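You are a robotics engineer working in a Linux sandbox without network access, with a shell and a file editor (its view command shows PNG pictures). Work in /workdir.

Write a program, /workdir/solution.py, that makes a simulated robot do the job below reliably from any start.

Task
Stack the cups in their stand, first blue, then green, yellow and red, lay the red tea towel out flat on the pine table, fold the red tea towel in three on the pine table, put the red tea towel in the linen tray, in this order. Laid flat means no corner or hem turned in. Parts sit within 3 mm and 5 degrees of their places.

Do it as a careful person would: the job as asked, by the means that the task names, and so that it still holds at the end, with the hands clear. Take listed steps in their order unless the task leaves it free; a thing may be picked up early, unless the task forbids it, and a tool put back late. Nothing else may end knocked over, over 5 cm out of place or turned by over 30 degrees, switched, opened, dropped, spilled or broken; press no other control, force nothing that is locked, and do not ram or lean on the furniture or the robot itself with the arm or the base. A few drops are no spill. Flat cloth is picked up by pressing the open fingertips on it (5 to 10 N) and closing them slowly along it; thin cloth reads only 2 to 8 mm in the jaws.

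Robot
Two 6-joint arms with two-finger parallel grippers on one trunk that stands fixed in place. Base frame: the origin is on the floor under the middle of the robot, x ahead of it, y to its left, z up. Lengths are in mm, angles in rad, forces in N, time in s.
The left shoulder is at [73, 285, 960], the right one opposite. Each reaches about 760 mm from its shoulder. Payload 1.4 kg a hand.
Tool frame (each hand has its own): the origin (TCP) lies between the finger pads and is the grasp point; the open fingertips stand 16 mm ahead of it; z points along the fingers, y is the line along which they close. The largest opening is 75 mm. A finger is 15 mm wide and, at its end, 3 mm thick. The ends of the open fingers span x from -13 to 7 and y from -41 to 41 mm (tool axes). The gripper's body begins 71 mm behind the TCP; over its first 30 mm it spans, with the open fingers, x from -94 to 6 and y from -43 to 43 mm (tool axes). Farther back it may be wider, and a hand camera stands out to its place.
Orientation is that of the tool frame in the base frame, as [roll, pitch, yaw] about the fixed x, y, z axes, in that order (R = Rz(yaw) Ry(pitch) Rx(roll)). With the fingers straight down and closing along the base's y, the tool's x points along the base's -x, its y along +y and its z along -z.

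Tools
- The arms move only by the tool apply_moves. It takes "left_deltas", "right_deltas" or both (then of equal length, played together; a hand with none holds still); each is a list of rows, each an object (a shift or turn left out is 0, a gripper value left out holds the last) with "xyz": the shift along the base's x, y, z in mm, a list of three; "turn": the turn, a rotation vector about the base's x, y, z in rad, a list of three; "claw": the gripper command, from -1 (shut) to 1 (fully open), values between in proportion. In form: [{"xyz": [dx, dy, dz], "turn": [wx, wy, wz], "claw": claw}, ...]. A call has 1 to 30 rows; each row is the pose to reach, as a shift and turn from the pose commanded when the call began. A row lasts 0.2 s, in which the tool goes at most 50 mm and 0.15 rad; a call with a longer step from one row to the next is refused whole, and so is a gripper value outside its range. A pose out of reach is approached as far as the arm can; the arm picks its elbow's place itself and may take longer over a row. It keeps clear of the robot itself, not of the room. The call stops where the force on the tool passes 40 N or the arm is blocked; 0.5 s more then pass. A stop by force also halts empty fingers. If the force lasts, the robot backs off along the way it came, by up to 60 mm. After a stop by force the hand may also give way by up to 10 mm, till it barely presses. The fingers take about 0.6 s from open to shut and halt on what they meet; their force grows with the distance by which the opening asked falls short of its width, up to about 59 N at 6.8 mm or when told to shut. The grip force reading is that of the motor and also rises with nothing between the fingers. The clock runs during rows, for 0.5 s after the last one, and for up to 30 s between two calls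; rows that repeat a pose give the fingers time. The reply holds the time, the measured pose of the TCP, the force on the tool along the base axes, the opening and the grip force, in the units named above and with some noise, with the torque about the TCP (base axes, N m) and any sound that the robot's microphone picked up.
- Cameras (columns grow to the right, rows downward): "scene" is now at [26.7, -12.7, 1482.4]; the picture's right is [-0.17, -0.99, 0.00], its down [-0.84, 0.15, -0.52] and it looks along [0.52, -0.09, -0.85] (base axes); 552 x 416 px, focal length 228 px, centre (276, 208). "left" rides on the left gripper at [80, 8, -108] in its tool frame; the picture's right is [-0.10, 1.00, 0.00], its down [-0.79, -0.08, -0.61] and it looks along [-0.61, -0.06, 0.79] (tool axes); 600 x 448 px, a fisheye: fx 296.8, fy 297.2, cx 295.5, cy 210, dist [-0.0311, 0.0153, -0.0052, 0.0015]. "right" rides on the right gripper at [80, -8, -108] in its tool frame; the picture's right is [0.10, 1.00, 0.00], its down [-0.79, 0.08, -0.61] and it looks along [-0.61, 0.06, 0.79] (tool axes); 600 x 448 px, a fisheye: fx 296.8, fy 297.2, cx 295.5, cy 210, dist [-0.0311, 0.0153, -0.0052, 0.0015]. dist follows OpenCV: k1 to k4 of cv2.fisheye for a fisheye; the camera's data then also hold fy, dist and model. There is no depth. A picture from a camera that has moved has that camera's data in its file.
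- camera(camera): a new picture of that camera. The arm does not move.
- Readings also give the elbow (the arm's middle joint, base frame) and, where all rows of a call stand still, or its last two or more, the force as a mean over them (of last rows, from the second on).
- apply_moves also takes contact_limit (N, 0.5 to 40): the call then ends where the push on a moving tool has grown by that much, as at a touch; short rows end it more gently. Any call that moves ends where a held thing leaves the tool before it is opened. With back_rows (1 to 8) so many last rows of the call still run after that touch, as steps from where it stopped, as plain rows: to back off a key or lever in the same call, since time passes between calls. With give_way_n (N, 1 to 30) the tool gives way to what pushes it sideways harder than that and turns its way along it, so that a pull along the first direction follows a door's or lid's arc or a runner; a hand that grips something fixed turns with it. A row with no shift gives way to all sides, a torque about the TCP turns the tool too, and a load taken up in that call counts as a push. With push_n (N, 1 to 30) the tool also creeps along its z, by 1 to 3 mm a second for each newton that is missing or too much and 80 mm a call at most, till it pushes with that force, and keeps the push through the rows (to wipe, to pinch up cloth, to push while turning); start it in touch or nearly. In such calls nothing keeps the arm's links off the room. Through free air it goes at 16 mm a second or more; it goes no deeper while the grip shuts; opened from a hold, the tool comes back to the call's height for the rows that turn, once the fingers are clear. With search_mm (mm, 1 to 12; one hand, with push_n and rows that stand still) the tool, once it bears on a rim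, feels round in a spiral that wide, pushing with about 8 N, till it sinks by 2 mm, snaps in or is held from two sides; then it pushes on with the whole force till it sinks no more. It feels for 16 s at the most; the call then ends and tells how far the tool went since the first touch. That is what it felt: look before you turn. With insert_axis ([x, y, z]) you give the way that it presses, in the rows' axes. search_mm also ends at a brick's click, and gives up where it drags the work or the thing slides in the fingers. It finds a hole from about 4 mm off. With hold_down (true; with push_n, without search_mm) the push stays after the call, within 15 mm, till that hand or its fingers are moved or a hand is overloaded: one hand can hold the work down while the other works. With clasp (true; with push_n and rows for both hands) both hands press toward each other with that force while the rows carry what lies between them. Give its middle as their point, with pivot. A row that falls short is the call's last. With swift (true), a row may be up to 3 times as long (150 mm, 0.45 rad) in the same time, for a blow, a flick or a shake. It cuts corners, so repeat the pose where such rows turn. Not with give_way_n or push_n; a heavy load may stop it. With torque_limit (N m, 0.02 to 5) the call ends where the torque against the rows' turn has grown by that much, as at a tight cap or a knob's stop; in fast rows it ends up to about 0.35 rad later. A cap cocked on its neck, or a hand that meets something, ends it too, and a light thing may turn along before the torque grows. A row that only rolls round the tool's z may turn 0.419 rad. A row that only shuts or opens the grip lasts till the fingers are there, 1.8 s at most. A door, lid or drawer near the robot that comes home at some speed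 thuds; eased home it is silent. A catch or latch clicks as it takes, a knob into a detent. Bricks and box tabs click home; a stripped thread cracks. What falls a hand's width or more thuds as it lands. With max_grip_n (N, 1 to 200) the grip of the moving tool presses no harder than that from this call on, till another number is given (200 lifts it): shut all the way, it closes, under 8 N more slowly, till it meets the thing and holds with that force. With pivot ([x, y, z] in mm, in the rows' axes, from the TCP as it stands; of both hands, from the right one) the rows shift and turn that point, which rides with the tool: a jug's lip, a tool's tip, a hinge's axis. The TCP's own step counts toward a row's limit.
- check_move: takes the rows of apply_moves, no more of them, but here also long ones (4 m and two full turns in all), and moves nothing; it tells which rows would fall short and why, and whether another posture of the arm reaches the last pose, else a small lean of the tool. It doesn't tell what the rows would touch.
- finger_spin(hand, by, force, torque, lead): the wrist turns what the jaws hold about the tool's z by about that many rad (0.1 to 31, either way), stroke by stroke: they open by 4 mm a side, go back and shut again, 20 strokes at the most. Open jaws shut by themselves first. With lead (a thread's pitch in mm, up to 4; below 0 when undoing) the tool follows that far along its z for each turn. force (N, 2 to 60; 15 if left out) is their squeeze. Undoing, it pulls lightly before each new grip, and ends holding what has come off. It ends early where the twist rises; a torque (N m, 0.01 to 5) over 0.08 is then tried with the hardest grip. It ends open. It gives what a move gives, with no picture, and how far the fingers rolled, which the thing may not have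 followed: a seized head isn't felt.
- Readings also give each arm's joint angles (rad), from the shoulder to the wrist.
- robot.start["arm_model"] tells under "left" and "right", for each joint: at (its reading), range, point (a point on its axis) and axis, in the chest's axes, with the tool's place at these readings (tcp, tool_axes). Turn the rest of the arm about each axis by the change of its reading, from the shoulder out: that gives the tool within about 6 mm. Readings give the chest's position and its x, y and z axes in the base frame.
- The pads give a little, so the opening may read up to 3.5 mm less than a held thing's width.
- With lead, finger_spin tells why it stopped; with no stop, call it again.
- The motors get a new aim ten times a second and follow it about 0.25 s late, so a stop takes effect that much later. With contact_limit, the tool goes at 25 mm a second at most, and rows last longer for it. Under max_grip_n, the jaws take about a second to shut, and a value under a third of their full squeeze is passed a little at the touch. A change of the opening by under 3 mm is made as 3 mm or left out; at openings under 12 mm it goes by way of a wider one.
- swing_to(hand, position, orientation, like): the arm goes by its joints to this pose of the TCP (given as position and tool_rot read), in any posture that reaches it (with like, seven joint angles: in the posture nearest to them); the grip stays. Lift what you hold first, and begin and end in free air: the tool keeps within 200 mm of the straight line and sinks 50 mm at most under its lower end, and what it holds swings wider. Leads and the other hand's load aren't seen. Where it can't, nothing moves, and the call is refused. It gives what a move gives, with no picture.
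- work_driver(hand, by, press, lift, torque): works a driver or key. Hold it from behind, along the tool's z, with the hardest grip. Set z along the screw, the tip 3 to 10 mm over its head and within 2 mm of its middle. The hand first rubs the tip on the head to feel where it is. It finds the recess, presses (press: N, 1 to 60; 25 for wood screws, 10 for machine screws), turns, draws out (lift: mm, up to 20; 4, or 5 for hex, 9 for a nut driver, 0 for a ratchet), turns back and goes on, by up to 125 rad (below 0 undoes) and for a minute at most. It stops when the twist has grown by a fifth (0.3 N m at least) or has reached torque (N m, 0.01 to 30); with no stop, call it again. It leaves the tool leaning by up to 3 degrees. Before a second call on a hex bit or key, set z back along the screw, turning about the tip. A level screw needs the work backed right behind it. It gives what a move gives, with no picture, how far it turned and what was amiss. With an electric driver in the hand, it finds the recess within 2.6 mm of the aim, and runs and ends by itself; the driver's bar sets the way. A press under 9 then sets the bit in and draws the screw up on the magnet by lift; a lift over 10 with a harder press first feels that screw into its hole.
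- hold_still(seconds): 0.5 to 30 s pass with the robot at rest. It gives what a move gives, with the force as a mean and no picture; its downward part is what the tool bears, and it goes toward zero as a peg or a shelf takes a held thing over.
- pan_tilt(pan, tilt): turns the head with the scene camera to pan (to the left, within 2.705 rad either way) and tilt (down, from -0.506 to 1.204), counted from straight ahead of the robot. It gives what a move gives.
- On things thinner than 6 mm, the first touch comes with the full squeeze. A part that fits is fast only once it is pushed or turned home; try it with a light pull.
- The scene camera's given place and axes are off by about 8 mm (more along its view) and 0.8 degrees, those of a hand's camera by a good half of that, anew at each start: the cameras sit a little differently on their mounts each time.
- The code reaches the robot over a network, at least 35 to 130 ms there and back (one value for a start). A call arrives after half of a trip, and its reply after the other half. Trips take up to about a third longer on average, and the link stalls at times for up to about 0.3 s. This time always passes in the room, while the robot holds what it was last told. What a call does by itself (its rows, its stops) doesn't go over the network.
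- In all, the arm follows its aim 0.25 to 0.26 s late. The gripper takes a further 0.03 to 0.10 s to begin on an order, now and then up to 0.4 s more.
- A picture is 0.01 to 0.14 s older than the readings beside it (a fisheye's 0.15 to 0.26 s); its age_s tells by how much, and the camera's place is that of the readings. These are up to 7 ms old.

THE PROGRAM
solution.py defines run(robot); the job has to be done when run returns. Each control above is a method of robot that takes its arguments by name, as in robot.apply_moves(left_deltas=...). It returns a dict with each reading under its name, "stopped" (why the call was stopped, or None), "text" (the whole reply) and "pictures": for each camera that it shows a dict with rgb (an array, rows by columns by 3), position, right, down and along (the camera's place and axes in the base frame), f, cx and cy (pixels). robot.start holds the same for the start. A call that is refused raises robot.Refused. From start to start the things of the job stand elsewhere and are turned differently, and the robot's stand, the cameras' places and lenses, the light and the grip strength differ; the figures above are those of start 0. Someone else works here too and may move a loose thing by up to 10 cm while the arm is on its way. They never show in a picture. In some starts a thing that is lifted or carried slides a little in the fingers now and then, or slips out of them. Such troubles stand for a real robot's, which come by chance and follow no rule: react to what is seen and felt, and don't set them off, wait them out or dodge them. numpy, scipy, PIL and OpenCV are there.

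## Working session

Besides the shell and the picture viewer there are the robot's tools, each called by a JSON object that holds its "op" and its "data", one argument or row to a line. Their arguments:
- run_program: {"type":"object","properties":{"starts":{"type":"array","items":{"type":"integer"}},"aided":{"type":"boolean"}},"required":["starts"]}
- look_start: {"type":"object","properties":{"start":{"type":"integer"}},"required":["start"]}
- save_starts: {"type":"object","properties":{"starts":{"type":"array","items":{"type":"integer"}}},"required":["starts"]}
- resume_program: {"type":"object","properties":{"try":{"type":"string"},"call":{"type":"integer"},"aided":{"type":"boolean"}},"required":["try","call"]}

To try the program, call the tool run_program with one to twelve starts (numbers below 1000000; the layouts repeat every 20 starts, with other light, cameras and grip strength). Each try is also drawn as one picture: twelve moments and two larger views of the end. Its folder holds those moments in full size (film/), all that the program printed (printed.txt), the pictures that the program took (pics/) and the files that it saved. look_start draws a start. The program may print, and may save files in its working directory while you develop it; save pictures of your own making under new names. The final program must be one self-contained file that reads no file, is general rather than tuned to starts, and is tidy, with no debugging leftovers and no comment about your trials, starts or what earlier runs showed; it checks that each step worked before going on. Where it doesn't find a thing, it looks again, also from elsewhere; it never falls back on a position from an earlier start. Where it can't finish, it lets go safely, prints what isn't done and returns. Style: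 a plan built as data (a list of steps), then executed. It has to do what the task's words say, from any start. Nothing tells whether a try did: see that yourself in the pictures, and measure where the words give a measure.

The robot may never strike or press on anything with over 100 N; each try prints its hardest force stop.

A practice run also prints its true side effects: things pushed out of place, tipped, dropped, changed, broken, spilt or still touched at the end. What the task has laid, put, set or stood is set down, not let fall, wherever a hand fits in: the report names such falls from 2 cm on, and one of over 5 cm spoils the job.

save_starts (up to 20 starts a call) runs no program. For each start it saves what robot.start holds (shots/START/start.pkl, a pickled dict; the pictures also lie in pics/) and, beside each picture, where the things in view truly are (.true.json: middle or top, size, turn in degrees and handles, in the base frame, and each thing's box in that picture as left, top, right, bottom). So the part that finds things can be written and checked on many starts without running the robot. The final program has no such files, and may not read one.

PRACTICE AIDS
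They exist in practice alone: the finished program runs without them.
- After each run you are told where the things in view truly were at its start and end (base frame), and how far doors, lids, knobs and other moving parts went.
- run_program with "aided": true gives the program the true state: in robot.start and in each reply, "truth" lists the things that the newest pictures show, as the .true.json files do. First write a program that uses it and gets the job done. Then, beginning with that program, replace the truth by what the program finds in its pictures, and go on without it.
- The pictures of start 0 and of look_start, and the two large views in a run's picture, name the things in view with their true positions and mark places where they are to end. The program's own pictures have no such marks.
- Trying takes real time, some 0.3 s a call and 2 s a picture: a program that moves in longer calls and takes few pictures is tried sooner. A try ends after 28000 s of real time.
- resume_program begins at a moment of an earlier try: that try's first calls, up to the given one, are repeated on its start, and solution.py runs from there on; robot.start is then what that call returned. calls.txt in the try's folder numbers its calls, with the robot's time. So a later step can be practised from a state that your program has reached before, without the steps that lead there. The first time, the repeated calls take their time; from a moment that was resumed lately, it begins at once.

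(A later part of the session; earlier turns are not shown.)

```bash
cd /workdir; ls; ls src dev runs; cat src/a_geometry.py src/b_view.py
```

```text
__pycache__
dev
pics
runs
shots
solution.py
src
start0
view
dev:
base0.py
build.sh
calib.py
cam0.py
e1.py
harness.py
jointfit.py
kin.py
load.py
mont.py
overlay.py

runs:
002_start2
003_start2
004_start9
005_start12
005_start4
005_start7
006_start3
006_start5

src:
a_geometry.py
b_view.py
c_calibration.py
f_motion.py
"""Stack four cups in their stand, then spread, fold and put away a tea towel.

Lengths are in mm and angles in rad. "World" poses are the robot's readings corrected by a
calibration that the program makes against the table at the start of the job.
"""
from dataclasses import dataclass, field

import cv2
import numpy as np
from scipy import ndimage
from scipy.optimize import least_squares
from scipy.spatial.transform import Rotation

HANDS = ("left", "right")
UP = np.array([0.0, 0.0, 1.0])
deg = np.radians


class Failure(Exception):
    """A step could not be done."""


# ---------------------------------------------------------------- geometry

def rot(vector):
    return cv2.Rodrigues(np.asarray(vector, float))[0]


def rot_z(angle):
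    return rot([0.0, 0.0, angle])


def turn_of(matrix):
    return Rotation.from_matrix(matrix).as_rotvec()


def wrap(angle):
    return (angle + np.pi) % (2 * np.pi) - np.pi


def unit(vector):
    vector = np.asarray(vector, float)
    return vector / (np.linalg.norm(vector, axis=-1, keepdims=True) + 1e-12)


def length(vector):
    return np.linalg.norm(vector, axis=-1)


def heading(angle):
    return np.array([np.cos(angle), np.sin(angle), 0.0])


def bearing(vector):
    return float(np.arctan2(vector[1], vector[0]))


def at_height(point, z):
    return np.array([point[0], point[1], z], float)


def tool(yaw, lean=0.0):
    """Tool axes with the fingers down, swung by lean towards the heading yaw (camera behind)."""
    return rot_z(yaw) @ rot([0.0, -lean, 0.0]) @ np.diag([-1.0, 1.0, -1.0])


def between(a, b, share):
    """The pose that lies the given share of the way from pose a to pose b."""
    return a[0] + share * (b[0] - a[0]), rot(share * turn_of(b[1] @ a[1].T)) @ a[1]


# ---------------------------------------------------------------- arm kinematics

SHOULDER = {"left": np.array([60.0, 300.0, 960.0]), "right": np.array([60.0, -300.0, 960.0])}
SHOULDER_OUT, UPPER_ARM, FOREARM, FOREARM_BEND = 20.0, 264.0, 252.2, 0.2402
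WRIST, HAND_ALONG, HAND_ACROSS = 73.9, 166.4, 44.0
JOINT_LOW = np.array([-2.58, -1.536, 0.42, -1.536, -1.536, -2.059])
JOINT_HIGH = np.array([2.58, 2.059, 3.054, 1.536, 1.536, 2.059])
JOINT_FRICTION = np.array([0.004, 0.012, 0.012, 0.010, 0.007, 0.006])


def chain(hand, q):
    """Points on the six joint axes, those axes, and the tool's position and axes."""
    out, side = heading(q[0]), heading(q[0] + np.pi / 2)

    def link(angle):
        return np.sin(angle) * out + np.cos(angle) * UP

    pitch = q[1] + q[2] + q[3]
    shoulder = SHOULDER[hand] + SHOULDER_OUT * out
    elbow = shoulder + UPPER_ARM * link(q[1])
    wrist = elbow + FOREARM * link(q[1] + q[2] - FOREARM_BEND)
    centre = wrist + WRIST * link(pitch)
    level = link(pitch + np.pi / 2)
    z = np.cos(q[4]) * link(pitch) + np.sin(q[4]) * side
    across = np.cos(q[4]) * side - np.sin(q[4]) * link(pitch)
    x = np.cos(q[5]) * level + np.sin(q[5]) * across
    y = np.cos(q[5]) * across - np.sin(q[5]) * level
    points = np.array([SHOULDER[hand], shoulder, elbow, wrist, centre, centre])
    axes = np.array([UP, side, side, side, -level, z])
    return points, axes, centre + HAND_ALONG * z + HAND_ACROSS * x, np.array([x, y, z]).T


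def forward(hand, q):
    return chain(hand, q)[2:]


def jacobian(hand, q):
    points, axes, position, _ = chain(hand, q)
    return np.vstack([np.cross(axes, position - points).T, axes.T])


def inverse(hand, position, axes):
    """Joint angles for a tool pose; past the arm's reach the elbow angle runs out of range."""
    centre = position - HAND_ALONG * axes[:, 2] - HAND_ACROSS * axes[:, 0] - SHOULDER[hand]
    yaw = bearing(centre)
    x, _, z = (rot_z(-yaw) @ axes).T
    pitch = np.arctan2(z[0], z[2]) % (2 * np.pi)
    out = np.hypot(centre[0], centre[1]) - SHOULDER_OUT - WRIST * np.sin(pitch)
    up = centre[2] - WRIST * np.cos(pitch)
    cosine = (out ** 2 + up ** 2 - UPPER_ARM ** 2 - FOREARM ** 2) / (2 * UPPER_ARM * FOREARM)
    bend = np.arccos(np.clip(cosine, -1, 1))
    lift = np.arctan2(out, up) - np.arctan2(FOREARM * np.sin(bend), UPPER_ARM + FOREARM * np.cos(bend))
    level = np.array([np.cos(pitch), 0.0, -np.sin(pitch)])
    swing = np.arcsin(np.clip(z[1], -1, 1))
    across = np.array([-z[1] * np.sin(pitch), np.cos(swing), -z[1] * np.cos(pitch)])
    elbow = bend + FOREARM_BEND
    return np.array([yaw, lift, elbow - max(cosine - 1, 0), pitch - lift - elbow, swing,
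                     np.arctan2(x @ across, x @ level)])


def joint_margin(q):
    return float(min((q - JOINT_LOW).min(), (JOINT_HIGH - q).min()))


# ---------------------------------------------------------------- pictures

WOOD_CHROMA = np.array([0.215, 0.375])
FINGER_TIP = np.array([5.0, 39.3, 16.0])


def sample(image, pixels, outside=0.0):
    """Bilinear samples of an image at pixel positions of any shape."""
    flat = np.nan_to_num(np.asarray(pixels, np.float32), nan=-9.0).reshape(-1, 2)
    padded = np.resize(flat, (-(-len(flat) // 1024), 1024, 2))
    values = cv2.remap(image, np.clip(padded, -9, 3000), None, cv2.INTER_LINEAR,
                       borderValue=(outside,) * 4)
    return values.reshape(-1, *image.shape[2:])[:len(flat)].reshape(pixels.shape[:-1] + image.shape[2:])


def blur(image, sigma):
    return cv2.GaussianBlur(image, (0, 0), sigma)


def ramp(values, low, high):
    return np.clip((values - low) / (high - low), 0, 1).astype(np.float32)


class View:
    """One picture, with the pose of its camera in the world."""

    def __init__(self, name, picture, q=None, opening=75.0):
        self.name, self.picture, self.q, self.opening = name, picture, q, opening
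        self.fisheye = picture.get("model") == "fisheye"
        self.focal = np.array([picture["f"], picture.get("fy", picture["f"])], float)
        self.centre = np.array([picture["cx"], picture["cy"]], float)
        u, _, vt = np.linalg.svd(np.array([picture[k] for k in ("right", "down", "along")], float).T)
        self.given = np.array(picture["position"], float), u @ vt
        self.position, self.axes = self.given
        self.rgb = np.asarray(picture["rgb"])
        logs = np.log(blur(self.rgb.astype(np.float32), 0.6) + 8)
        self.light = logs.mean(2)
        self.raw_chroma = np.dstack([logs[..., 0] - logs[..., 1], logs[..., 1] - logs[..., 2]])
        self.chroma = self.raw_chroma
        self.clear = np.ones(self.light.shape, np.float32)
        if self.fisheye:
            self.clear[length(self.pixel_grid() - self.centre) > 1.045 * self.focal[0]] = 0

    def pixel_grid(self):
        return np.dstack(np.meshgrid(*map(np.arange, self.light.shape[::-1]))).astype(np.float32)

    def bent(self, angle):
        square, k = angle * angle, self.picture["dist"]
        return angle * (1 + square * (k[0] + square * (k[1] + square * (k[2] + square * k[3]))))

    def project(self, points):
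        local = (np.asarray(points, float) - self.position) @ self.axes
        if not self.fisheye:
            return self.centre + self.focal * local[..., :2] / np.maximum(local[..., 2:], 1.0)
        radius = length(local[..., :2])[..., None] + 1e-9
        return self.centre + self.focal * self.bent(np.arctan2(radius, local[..., 2:])) * local[..., :2] / radius

    def rays(self, pixels):
        flat = (np.asarray(pixels, float) - self.centre) / self.focal
        depth = np.ones(flat.shape[:-1] + (1,))
        if self.fisheye:
            radius = length(flat)[..., None] + 1e-9
            angle = radius.copy()
            for _ in range(4):
                angle += radius - self.bent(angle)
            flat, depth = flat / radius * np.sin(angle), np.cos(angle)
        return unit(np.concatenate([flat, depth], -1)) @ self.axes.T

    def on_plane(self, pixels, z):
        rays = self.rays(pixels)
        return self.position + rays * (z - self.position[2]) / np.minimum(rays[..., 2:], -1e-3)

    def look(self, image, points, outside=0.0):
        return sample(image, self.project(points), outside)

    def sees(self, points):
        return self.look(self.clear, points) > 0.99

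    def features(self):
        return np.dstack([0.7 * self.light, 1.5 * self.chroma])

    def normals(self, points, outward):
        """Pixels of outline points and the outline's unit normals there, pointing outward.

        outward holds two world vectors for each point: the tangent, and a way out of the shape."""
        pixels = self.project(points)
        tangent = unit(self.project(points + outward[:, 0]) - pixels)
        normal = np.c_[-tangent[:, 1], tangent[:, 0]]
        away = ((self.project(points + outward[:, 1]) - pixels) * normal).sum(1)
        return pixels, normal * np.where(away < 0, -1, 1)[:, None]

    def mask_gripper(self, position, axes):
        """Marks the pixels that this camera's own hand covers."""
        for part in gripper_parts(self.opening)[:3]:
            edges = (part[:, None, None] + np.linspace(0, 1, 5)[:, None] * (part[None, :, None] - part[:, None, None]))
            pixels = self.project(position + edges.reshape(-1, 3) @ axes.T)
            covered = np.zeros(self.light.shape, np.uint8)
            cv2.fillConvexPoly(covered, cv2.convexHull(np.round(pixels).astype(np.int32)), 1)
            self.clear[cv2.dilate(covered, np.ones((7, 7), np.uint8)) > 0] = 0


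def gripper_parts(opening):
    """Corner points of the two fingers and of the palm, in tool axes."""
    finger = np.array([[4, 0, 16], [4, 3, 16], [-9, 0, 16], [-9, 3, 16], [-2, 22, -36], [-4, 33, -62],
                       [-4, 0, -62], [-80, 0, -62], [-80, 25, -62]], float) + [0, opening / 2, 0]
    palm = np.array([[x, y, z] for x in (6, -94) for y in (-43, 43) for z in (-62, -101)], float)
    return finger, finger * [1, -1, 1], palm


def strongest_step(profiles, offsets, sharpness=0.3):
    """Where each sampled profile of edge strength peaks, and how strongly."""
    index = (profiles * np.exp(-sharpness * (offsets / offsets[-1]) ** 2)).argmax(1)
    inside = (index > 0) & (index < len(offsets) - 1)
    return offsets[index], profiles[np.arange(len(index)), index] * inside


def finger_tip_pixels(views):
    """Pixels of the open fingertips, from pictures with differing backgrounds; None if unclear."""
    view = views[0]
    light = np.max([np.log(blur(v.rgb.astype(np.float32), 0.7).max(2) + 8) for v in views], 0)
    position, axes = forward(view.name, view.q)
    shifts = np.dstack(np.meshgrid(*[np.arange(-14, 14.1, 0.5)] * 2)).reshape(-1, 1, 2)
    found = []
    for side in (1, -1):
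        outline = np.array([[-9, -1.2, 0], [0, -1.2, 0], [0, 1.2, 0], [-2, 7.5, -17]]) * [1, side, 1]
        tip = FINGER_TIP * [1, side, 1]
        corners = view.project(position + (tip + outline) @ axes.T)
        points, normals = [], []
        for a, b, count in zip(corners, corners[1:], (10, 8, 10)):
            points += [a + (b - a) * t for t in np.linspace(0.15, 0.85, count)]
            normals += [unit([b[1] - a[1], a[0] - b[0]]) * side] * count
        points, normals = np.array(points) + shifts, 1.5 * np.array(normals)
        score = np.clip(sample(light, points + normals) - sample(light, points - normals), -0.2, 1.5).mean(1)
        if score.max() < 0.15:
            return None
        found.append(view.project(position + axes @ tip) + shifts[score.argmax(), 0])
    return np.array(found)
```

```bash
cd /workdir; cat src/c_calibration.py src/f_motion.py; cat dev/harness.py dev/e1.py dev/build.sh dev/load.py dev/mont.py
```

```text
# ---------------------------------------------------------------- table and calibration

TABLE_Z, TABLE_HALF, TABLE_SLAB = 740.0, np.array([244.5, 505.0]), 30.0


@dataclass
class Slab:
    """A rectangle lying level: the table, the draining board or the tray."""
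    centre: np.ndarray
    yaw: float
    half: np.ndarray
    top: float

    def local(self, points):
        return ((np.asarray(points, float) - at_height(self.centre, 0)) @ rot_z(self.yaw))[..., :2]

    def world(self, points, z=None):
        points = np.asarray(points, float)
        flat = np.concatenate([points, np.zeros(points.shape[:-1] + (1,))], -1)
        return flat @ rot_z(self.yaw).T + at_height(self.centre, self.top if z is None else z)

    def outside(self, points):
        """Signed level distance of points from the rim; negative within it."""
        over = np.abs(self.local(points)) - self.half
        return length(np.maximum(over, 0)) + np.minimum(over.max(-1), 0)

    def rim(self, step, trim=10.0):
        """Local points along the four sides, and the outward direction at each."""
        points, outward = [], []
        for axis in (0, 1):
            along = np.arange(trim - self.half[1 - axis], self.half[1 - axis] - trim, step)
            for sign in (1, -1):
                normal = np.eye(2)[axis] * sign
                points.append(normal * self.half + along[:, None] * np.eye(2)[1 - axis])
                outward.append(np.tile(normal, (len(along), 1)))
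        return np.vstack(points), np.vstack(outward)

    def grid(self, step, inset=0.0):
        spans = [np.arange(inset - h, h - inset + 0.01, step) for h in self.half]
        return self.world(np.stack(np.meshgrid(*spans, indexing="ij"), -1))


def best_rectangle(view, image, centre, span, half, z, yaws, step=4.0):
    """The rectangle of the given size whose rim shows the strongest steps in the image."""
    size = np.round(np.asarray(half) / step).astype(int)
    best = (-np.inf, None)
    for yaw in yaws:
        area = Slab(centre, yaw, np.asarray(span, float), z)
        grid = area.grid(step)
        plan = view.look(image, grid)
        seen = ndimage.minimum_filter(view.look(view.clear, grid), 3)
        score = 0
        for axis in (0, 1):
            steps = np.minimum(length(np.gradient(plan, axis=axis)), 0.1) * seen
            lines = ndimage.uniform_filter1d(steps, 2 * size[1 - axis], 1 - axis, mode="constant")
            lines = ndimage.maximum_filter1d(lines, 3, axis) + lines
            score = score + np.roll(lines, size[axis], axis) + np.roll(lines, -size[axis], axis)
        inner = np.s_[size[0]:-size[0], size[1]:-size[1]]
        index = np.unravel_index(score[inner].argmax(), score[inner].shape)
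        if score[inner][index] > best[0]:
            best = (score[inner][index], Slab(grid[inner][index][:2], yaw, np.asarray(half, float), z))
    return best[1]


def wood_tint(views, table):
    """How far a camera's colours are off, judged by the pine top; none if that is washed out."""
    grid = table.grid(15.0, 40.0).reshape(-1, 3)
    chroma = np.vstack([v.look(v.raw_chroma, grid[v.sees(grid)]) for v in views])
    bright = np.vstack([v.look(v.rgb, grid[v.sees(grid)]) for v in views]).max(1)
    if np.mean(bright >= 250) > 0.5:
        return np.zeros(2, np.float32)
    chroma = chroma[bright < 250]
    middle = np.median(chroma, 0)
    for radius in (0.25, 0.15):
        middle = np.median(chroma[length(chroma - middle) < max(radius, np.percentile(length(chroma - middle), 30))], 0)
    return (middle - WOOD_CHROMA).astype(np.float32)


def table_edges(view, table, reach):
    """Points of the table's rim in this view: table-local place, height, pixel found, normal."""
    local, outward = table.rim(10.0)
    outward = np.c_[outward, np.zeros(len(local))] @ rot_z(table.yaw).T
    points = table.world(local)
    facing = ((view.position - points) * outward).sum(1) > 0
    points[facing, 2] -= TABLE_SLAB
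    pixels, normals = view.normals(points, np.stack([np.cross(UP, outward), outward], 1))
    grid = table.grid(15.0, 40.0).reshape(-1, 3)
    warmth = view.raw_chroma.sum(2)
    wood = np.median(view.look(warmth, grid[view.sees(grid)])) if view.sees(grid).any() else 0.0
    offsets = np.arange(-reach, reach + 0.1, 0.25 if reach < 6 else 1.0)
    probes = pixels[:, None] + offsets[:, None] * normals[:, None]
    width = (1.0 if reach < 6 else 2.5) * normals[:, None]
    warmth = blur(np.minimum(warmth, wood + 0.1), 0.7)
    drop = sample(warmth, probes - width) - sample(warmth, probes + width)
    drop *= (sample(view.clear, probes - 3 * width) > 0.99) * (sample(view.clear, probes + 3 * width) > 0.99)
    offset, strength = strongest_step(drop, offsets)
    keep = (strength > 0.05) & view.sees(points)
    return local[keep], points[keep, 2], (pixels + offset[:, None] * normals)[keep], normals[keep]


class Calibration:
    """Joint offsets of both arms, errors of the three camera mounts, and colour casts."""
    SPREAD = {"scene": np.r_[6.0, 6.0, 10.0, deg([0.6, 0.6, 0.6])],
              "hand": np.r_[3.0, 3.0, 6.0, deg([0.4, 0.4, 0.4])],
              "joints": deg([0.5, 0.6, 0.6, 1.2, 1.2, 3.5])}

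    def __init__(self):
        self.mount = {name: np.zeros(6) for name in ("scene",) + HANDS}
        self.joints = {hand: np.zeros(6) for hand in HANDS}
        self.tint = {name: np.zeros(2, np.float32) for name in self.mount}

    def place(self, view):
        """Sets the world pose of a view's camera."""
        position, axes = view.given
        position, axes = position + axes @ self.mount[view.name][:3], axes @ rot(self.mount[view.name][3:])
        if view.name in HANDS:
            read, true = forward(view.name, view.q), self.tool_pose(view)
            turn = true[1] @ read[1].T
            position, axes = true[0] + turn @ (position - read[0]), turn @ axes
        view.position, view.axes = position, axes

    def tool_pose(self, view):
        return forward(view.name, view.q + self.joints[view.name])

    def finish(self, view):
        self.place(view)
        view.chroma = view.raw_chroma - self.tint[view.name]
        if view.name in HANDS:
            view.mask_gripper(*self.tool_pose(view))
        return view

    def solve(self, views, table):
        """Adjusts everything, the table's place too, till all views agree on the table's rim.

        Returns the share of rim points that agree within a pixel, for each camera."""
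        tips = {}
        for hand in HANDS:
            own = [v for v in views if v.name == hand]
            tips[hand] = own[0], finger_tip_pixels(own)
        spread = np.r_[self.SPREAD["scene"], np.tile(np.r_[self.SPREAD["hand"], self.SPREAD["joints"]], 2), 40, 40, 0.1]
        first = np.r_[table.centre, table.yaw]

        def apply(scaled):
            values = scaled * spread
            self.mount["scene"] = values[:6]
            for hand, part in zip(HANDS, values[6:30].reshape(2, 12)):
                self.mount[hand], self.joints[hand] = part[:6], part[6:]
            table.centre, table.yaw = first[:2] + values[30:32], first[2] + values[32]
            for view in views:
                self.place(view)

        def misses(edges):
            return [((v.project(table.world(local, 0.0) + z[:, None] * UP) - pixels) * normals).sum(1)
                    for v, (local, z, pixels, normals) in zip(views, edges)]

        def residuals(scaled, edges, scale):
            apply(scaled)
            parts = [scaled]
            for miss in misses(edges):
                parts.append(0.5 * np.sign(miss) * np.sqrt(np.log1p((miss / scale) ** 2)))
            for view, pixels in tips.values():
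                if pixels is not None:
                    position, axes = self.tool_pose(view)
                    ends = position + (FINGER_TIP * [[1, 1, 1], [1, -1, 1]]) @ axes.T
                    parts.append((view.project(ends) - pixels).ravel() / 0.5)
            return np.concatenate(parts)

        scaled = np.zeros(len(spread))
        for reach in (36, 24, 14, 8, 4, 3):
            edges = [table_edges(v, table, reach if v.fisheye else min(reach, 8)) for v in views]
            scaled = least_squares(residuals, scaled, args=(edges, max(reach / 5, 0.8)), max_nfev=12).x
            apply(scaled)
        agree = {}
        for name in self.mount:
            own = [v for v in views if v.name == name]
            self.tint[name] = wood_tint(own, table)
            miss = np.concatenate([m for v, m in zip(views, misses(edges)) if v.name == name])
            agree[name] = np.sum(np.abs(miss) < 1.0) / max(len(miss), 60)
        for view in views:
            view.clear = View(view.name, view.picture).clear
            self.finish(view)
        return agree


# ---------------------------------------------------------------- motion

ROW_SHIFT, ROW_TURN, CALL_ROWS = 48.0, 0.145, 30


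def reading(reply, hand):
    return (np.array(reply[hand + "_position"], float),
            Rotation.from_euler("xyz", reply[hand + "_tool_rot"]).as_matrix())


class Arm:
    """One arm's state. Joint angles are as read; poses are in the world."""

    def __init__(self, hand, reply, calibration):
        self.hand, self.calibration = hand, calibration
        self.aim = reading(reply, hand)
        self.lag = {1: JOINT_FRICTION.copy(), -1: -JOINT_FRICTION}
        self.claw = 1.0
        self.read(reply)
        self.goal = self.q

    def read(self, reply):
        self.q = inverse(self.hand, *reading(reply, self.hand))
        self.opening = float(reply[self.hand + "_opening"])
        self.force = np.array(reply[self.hand + "_contact_force"], float)

    def pose_at(self, q):
        return forward(self.hand, q + self.calibration.joints[self.hand])

    @property
    def pose(self):
        return self.pose_at(self.q)

    def solve(self, pose):
        return inverse(self.hand, *pose) - self.calibration.joints[self.hand]

    def reaches(self, pose, margin=0.03):
        return joint_margin(self.solve(pose)) > margin

    def line(self, poses, step):
        """Joint angles along straight lines through the poses, from where the arm was last sent."""
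        track, last = [], self.pose_at(self.goal)
        for pose in poses:
            count = max(length(pose[0] - last[0]) / step, length(turn_of(pose[1] @ last[1].T)) * 250 / step)
            track += [self.solve(between(last, pose, t)) for t in np.linspace(0, 1, int(count) + 2)[1:]]
            last = pose
        return track

    def aims(self, track):
        """Joint aims that make the joints follow the track in spite of their friction."""
        aims, at, way = [], self.q.copy(), np.zeros(6)
        lead = inverse(self.hand, *self.aim) - self.q
        for q in track:
            moves = np.abs(q - at) > 0.0006
            way = np.where(moves, np.sign(q - at), way)
            at = np.where(moves, q, at)
            lead = np.where(way > 0, self.lag[1], np.where(way < 0, self.lag[-1], lead))
            aims.append(np.clip(at + lead, JOINT_LOW - [0, 0, 0.1, 0, 0, 0] + 0.004, JOINT_HIGH - 0.004))
        return aims, way

    def learn(self, way):
        """Updates each joint's lag from where it came to rest."""
        lag = inverse(self.hand, *self.aim) - self.q
        for sign in (1, -1):
            change = np.where(way == sign, np.clip(lag - self.lag[sign], -0.015, 0.015), 0)
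            self.lag[sign] = np.clip(self.lag[sign] + change, -0.06, 0.06)
            self.lag[-sign] = self.lag[-sign] + 0.5 * change
        middle = (self.lag[1] + self.lag[-1]) / 2
        half = np.clip((self.lag[1] - self.lag[-1]) / 2, 0.4 * JOINT_FRICTION, 2.2 * JOINT_FRICTION)
        self.lag = {1: middle + half, -1: middle - half}


class Rig:
    """The robot: moves in world poses and takes calibrated pictures."""

    def __init__(self, robot):
        self.robot = robot
        self.calibration = Calibration()
        self.arms = {hand: Arm(hand, robot.start, self.calibration) for hand in HANDS}
        self.stopped = None

    def read(self, reply):
        for arm in self.arms.values():
            arm.read(reply)
        self.stopped = reply["stopped"]

    def look(self, name):
        picture = self.robot.camera(camera=name)["pictures"][name]
        arm = self.arms.get(name)
        return self.calibration.finish(View(name, picture, arm.q, arm.opening) if arm else View(name, picture))

    def send(self, aims, claws=None, **options):
        """Plays lists of joint aims, one list for each hand that moves. False if it was cut short."""
        count = max(map(len, aims.values()))
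        poses = {h: [self.arms[h].aim] + [forward(h, a[min(i, len(a) - 1)]) for i in range(count)]
                 for h, a in aims.items()}
        rows = []
        for i in range(count):
            parts = max(max(length(p[i + 1][0] - p[i][0]) / ROW_SHIFT,
                            length(turn_of(p[i + 1][1] @ p[i][1].T)) / ROW_TURN) for p in poses.values())
            for share in np.linspace(0, 1, int(parts) + 2)[1:]:
                rows.append({h: (between(p[i], p[i + 1], share),
                                 claws[h][min(i, len(claws[h]) - 1)] if claws and h in claws else None)
                             for h, p in poses.items()})
        for first in range(0, len(rows), CALL_ROWS):
            if not self.call(rows[first:first + CALL_ROWS], options):
                return False
        return True

    def call(self, rows, options):
        deltas = {}
        for hand in rows[0]:
            position, axes = self.arms[hand].aim
            deltas[hand + "_deltas"] = [
                {"xyz": (pose[0] - position).tolist(), "turn": turn_of(pose[1] @ axes.T).tolist(),
                 **({} if claw is None else {"claw": float(claw)})} for pose, claw in (row[hand] for row in rows)]
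        self.read(self.robot.apply_moves(**deltas, **options))
        short = False
        for hand, (pose, claw) in rows[-1].items():
            arm = self.arms[hand]
            arm.aim, arm.claw = pose, arm.claw if claw is None else claw
            short = short or np.abs(inverse(hand, *pose) - arm.q).max() > 0.2
        if self.stopped or short:
            for hand in rows[0]:
                self.resume(self.arms[hand])
        return not (self.stopped or short)

    def resume(self, arm):
        """After a stop the robot's own aim is unknown: a swing to where the arm is sets it anew."""
        position, axes = forward(arm.hand, arm.q)
        arm.aim, arm.goal = (position, axes), arm.q
        stopped = self.stopped
        try:
            self.read(self.robot.swing_to(hand=arm.hand, position=position.tolist(),
                                          orientation=Rotation.from_matrix(axes).as_euler("xyz").tolist()))
        except self.robot.Refused:
            pass
        self.stopped = stopped

    def follow(self, tracks, claws=None, free=True):
        """Moves along joint tracks; free tells that nothing but friction holds the hands back."""
        planned = {hand: self.arms[hand].aims(track + track[-1:]) for hand, track in tracks.items()}
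        for hand, track in tracks.items():
            self.arms[hand].goal = track[-1]
        done = self.send({hand: aims for hand, (aims, _) in planned.items()}, claws)
        if done and free:
            for hand, (_, way) in planned.items():
                self.arms[hand].learn(way)
        return done

    def move(self, hand, *poses, step=28.0, claw=None, free=True):
        """Straight lines through the poses, step mm a row."""
        return self.follow({hand: self.arms[hand].line(poses, step)}, None if claw is None else {hand: [claw]}, free)

    def settle(self, hand, tolerance=1.2, tries=3):
        """Corrects what friction left between the arm and its goal."""
        arm = self.arms[hand]
        for _ in range(tries):
            (position, axes), (goal, goal_axes) = arm.pose, arm.pose_at(arm.goal)
            if length(position - goal) < tolerance and length(turn_of(axes @ goal_axes.T)) < 0.008 * tolerance:
                return
            self.follow({hand: [arm.goal]})


import pickle as _pk, os as _os
class Spy:
    """dev only: records every call"""
    def __init__(s,robot):
        s._r=robot; s.start=robot.start; s.Refused=robot.Refused; s.log=[('start',{},robot.start)]; s.n=0; s.truth=robot.start.get('truth')
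    def __getattr__(s,name):
        f=getattr(s._r,name)
        def call(**kw):
            s.n+=1
            r=f(**kw); s.log.append((name,kw,r))
            if r.get('truth') and r.get('pictures'): s.truth=r['truth']
            if r.get('stopped'): print('  [stopped]',s.n,r['stopped'])
            return r
        return call
    def save(s): _pk.dump(s.log,open('log.pkl','wb'))
def T(spy,name): return [t for t in spy.truth if name in t['name']]
np.set_printoptions(precision=2,suppress=True,linewidth=200)
def err(rig,h):
    a=rig.arms[h]; p,R=a.pose; g,G=a.pose_at(a.goal)
    return 'pos %s err %s rot %s F %s open %.1f'%(p.round(1),(p-g).round(1),np.degrees(turn_of(R@G.T)).round(1),a.force,a.opening)
SURVEY = [((300,-330,1000),0,15),((470,-300,990),0,48),((390,-260,975),55,20),((370,-380,975),-50,15),((300,-170,975),20,0),((250,-450,980),-35,12)]
def mirrored(hand,p,yaw,lean):
    s=1 if hand=='right' else -1
    return np.array(p,float)*[1,s,1],tool(deg(yaw)*s,deg(lean))
def joint_track(a,b,n): return [a+(b-a)*t for t in np.linspace(0,1,n+1)[1:]]
def calibrate(rig):
    views=[]
    for p,yaw,lean in SURVEY:
        tr={}
        for h in HANDS:
            a=rig.arms[h]; q=a.solve(mirrored(h,p,yaw,lean)); assert joint_margin(q)>0.02,(h,p,q); tr[h]=joint_track(a.goal,q,int(np.abs(q-a.goal).max()/0.11)+2)
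        rig.follow(tr)
        for h in HANDS: views.append(rig.look(h))
    rig.read(rig.robot.pan_tilt(pan=0.0,tilt=1.02))
    sc=rig.look('scene'); views.append(sc)
    table=best_rectangle(sc,sc.features(),np.array([510.,0]),(420,720),TABLE_HALF,TABLE_Z,deg(np.arange(-8,8.1,1)))
    print(table); t=time.time(); print(rig.calibration.solve(views,table),time.time()-t); print(table)
    for k in rig.calibration.mount: print(k,rig.calibration.mount[k][:3],np.degrees(rig.calibration.mount[k][3:]),np.degrees(rig.calibration.joints.get(k,0)),rig.calibration.tint[k])
    return table,views
import time
def run(robot):
    spy=Spy(robot); rig=Rig(spy)
    try:
        table,views=calibrate(rig)
        # settle tests
        for p,yaw,lean in [((450,-250,980),10,50),((452,-252,950),10,50),((400,-200,950),10,30),((402,-200,950),10,30),((400,-198,952),10,30)]:
            rig.move('right',mirrored('right',p,yaw,lean)); print('move',err(rig,'right'))
            for k in range(3): rig.follow({'right':[rig.arms['right'].goal]}); print('   it',err(rig,'right'))
            rig.read(spy.hold_still(seconds=2)); print('   hold',err(rig,'right'),rig.arms['right'].lag)
        # views of the right gripper
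        rig.move('right',(np.array([380,-130,1000.]),tool(0,deg(20))))
        rig.move('left',(np.array([330,200,1000.]),tool(deg(-45),deg(30))))
        for lp,ly,ll,ry_,rl,claw in [((330,40,1130),-90,50,0,20,1),((330,40,1130),-90,50,0,20,-1),((330,40,1130),-90,50,90,0,1),((330,40,1130),-90,50,-60,0,1)]:
            A=(np.array(lp,float),tool(deg(ly),deg(ll))); B=(np.array([340,-170,1000.]),tool(deg(ry_),deg(rl)))
            print(rig.arms['left'].reaches(A),rig.arms['right'].reaches(B),rig.arms['left'].solve(A),rig.arms['right'].solve(B))
            rig.move('right',B,claw=claw); rig.move('left',A); rig.look('left')
        _pk.dump(rig.calibration.__dict__,open('cal.pkl','wb'))
    finally: spy.save()
#!/bin/bash
# build.sh experiment.py : sources + harness + experiment
cd /workdir; cat src/[a-y]*.py dev/harness.py "$1" > solution.py; python3 -m py_compile solution.py && wc -l solution.py
import glob,sys
sys.path.insert(0,'/workdir/dev')
for _f in sorted(glob.glob('/workdir/src/*.py')): exec(compile(open(_f).read(),_f,'exec'))
import pickle,json,time
from mont import mont
np.set_printoptions(precision=2,suppress=True,linewidth=200)
def read_pose(r,h): return np.array(r[h+'_position'],float),Rotation.from_euler('xyz',r[h+'_tool_rot']).as_matrix()
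def dots(im,px,col=(255,255,0),s=1,o=(0,0),r=1):
    for u in (np.asarray(px).reshape(-1,2)-o+.5)*s-.5:
        if np.all(np.abs(u)<5000): cv2.circle(im,tuple(np.round(u*8).astype(int)),int(r*8),col,-1,cv2.LINE_AA,3)
def crop(v,c,w,s):
    x,y=np.clip(np.round(c),0,[599,447]).astype(int); im=cv2.copyMakeBorder(v.rgb[...,::-1],w,w+60,w,w+60,0)[y:y+2*w,x:x+2*w]
    return cv2.resize(im,None,fx=s,fy=s,interpolation=cv2.INTER_CUBIC),(x-w,y-w)
import sys,glob,cv2,numpy as np
def mont(ims,cols,out,scale=1.0,labels=None):
    H=max(i.shape[0] for i in ims); W=max(i.shape[1] for i in ims); T=[]
    for k,i in enumerate(ims):
        t=np.zeros((H,W,3),np.uint8); t[:i.shape[0],:i.shape[1]]=i
        if scale!=1: t=cv2.resize(t,None,fx=scale,fy=scale,interpolation=cv2.INTER_AREA if scale<1 else cv2.INTER_CUBIC)
        if labels: cv2.putText(t,str(labels[k]),(3,14),0,0.5,(255,0,255),1)
        T.append(t)
    while len(T)%cols: T.append(np.zeros_like(T[0]))
    cv2.imwrite(out,np.vstack([np.hstack(T[k:k+cols]) for k in range(0,len(T),cols)]))
if __name__=='__main__':
    cols=int(sys.argv[1]); sc=float(sys.argv[2]); fs=sys.argv[3:]
    mont([cv2.imread(f) for f in fs],cols,'/workdir/view/m.png',sc,[f.split('/')[-1][:-4] for f in fs])
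```

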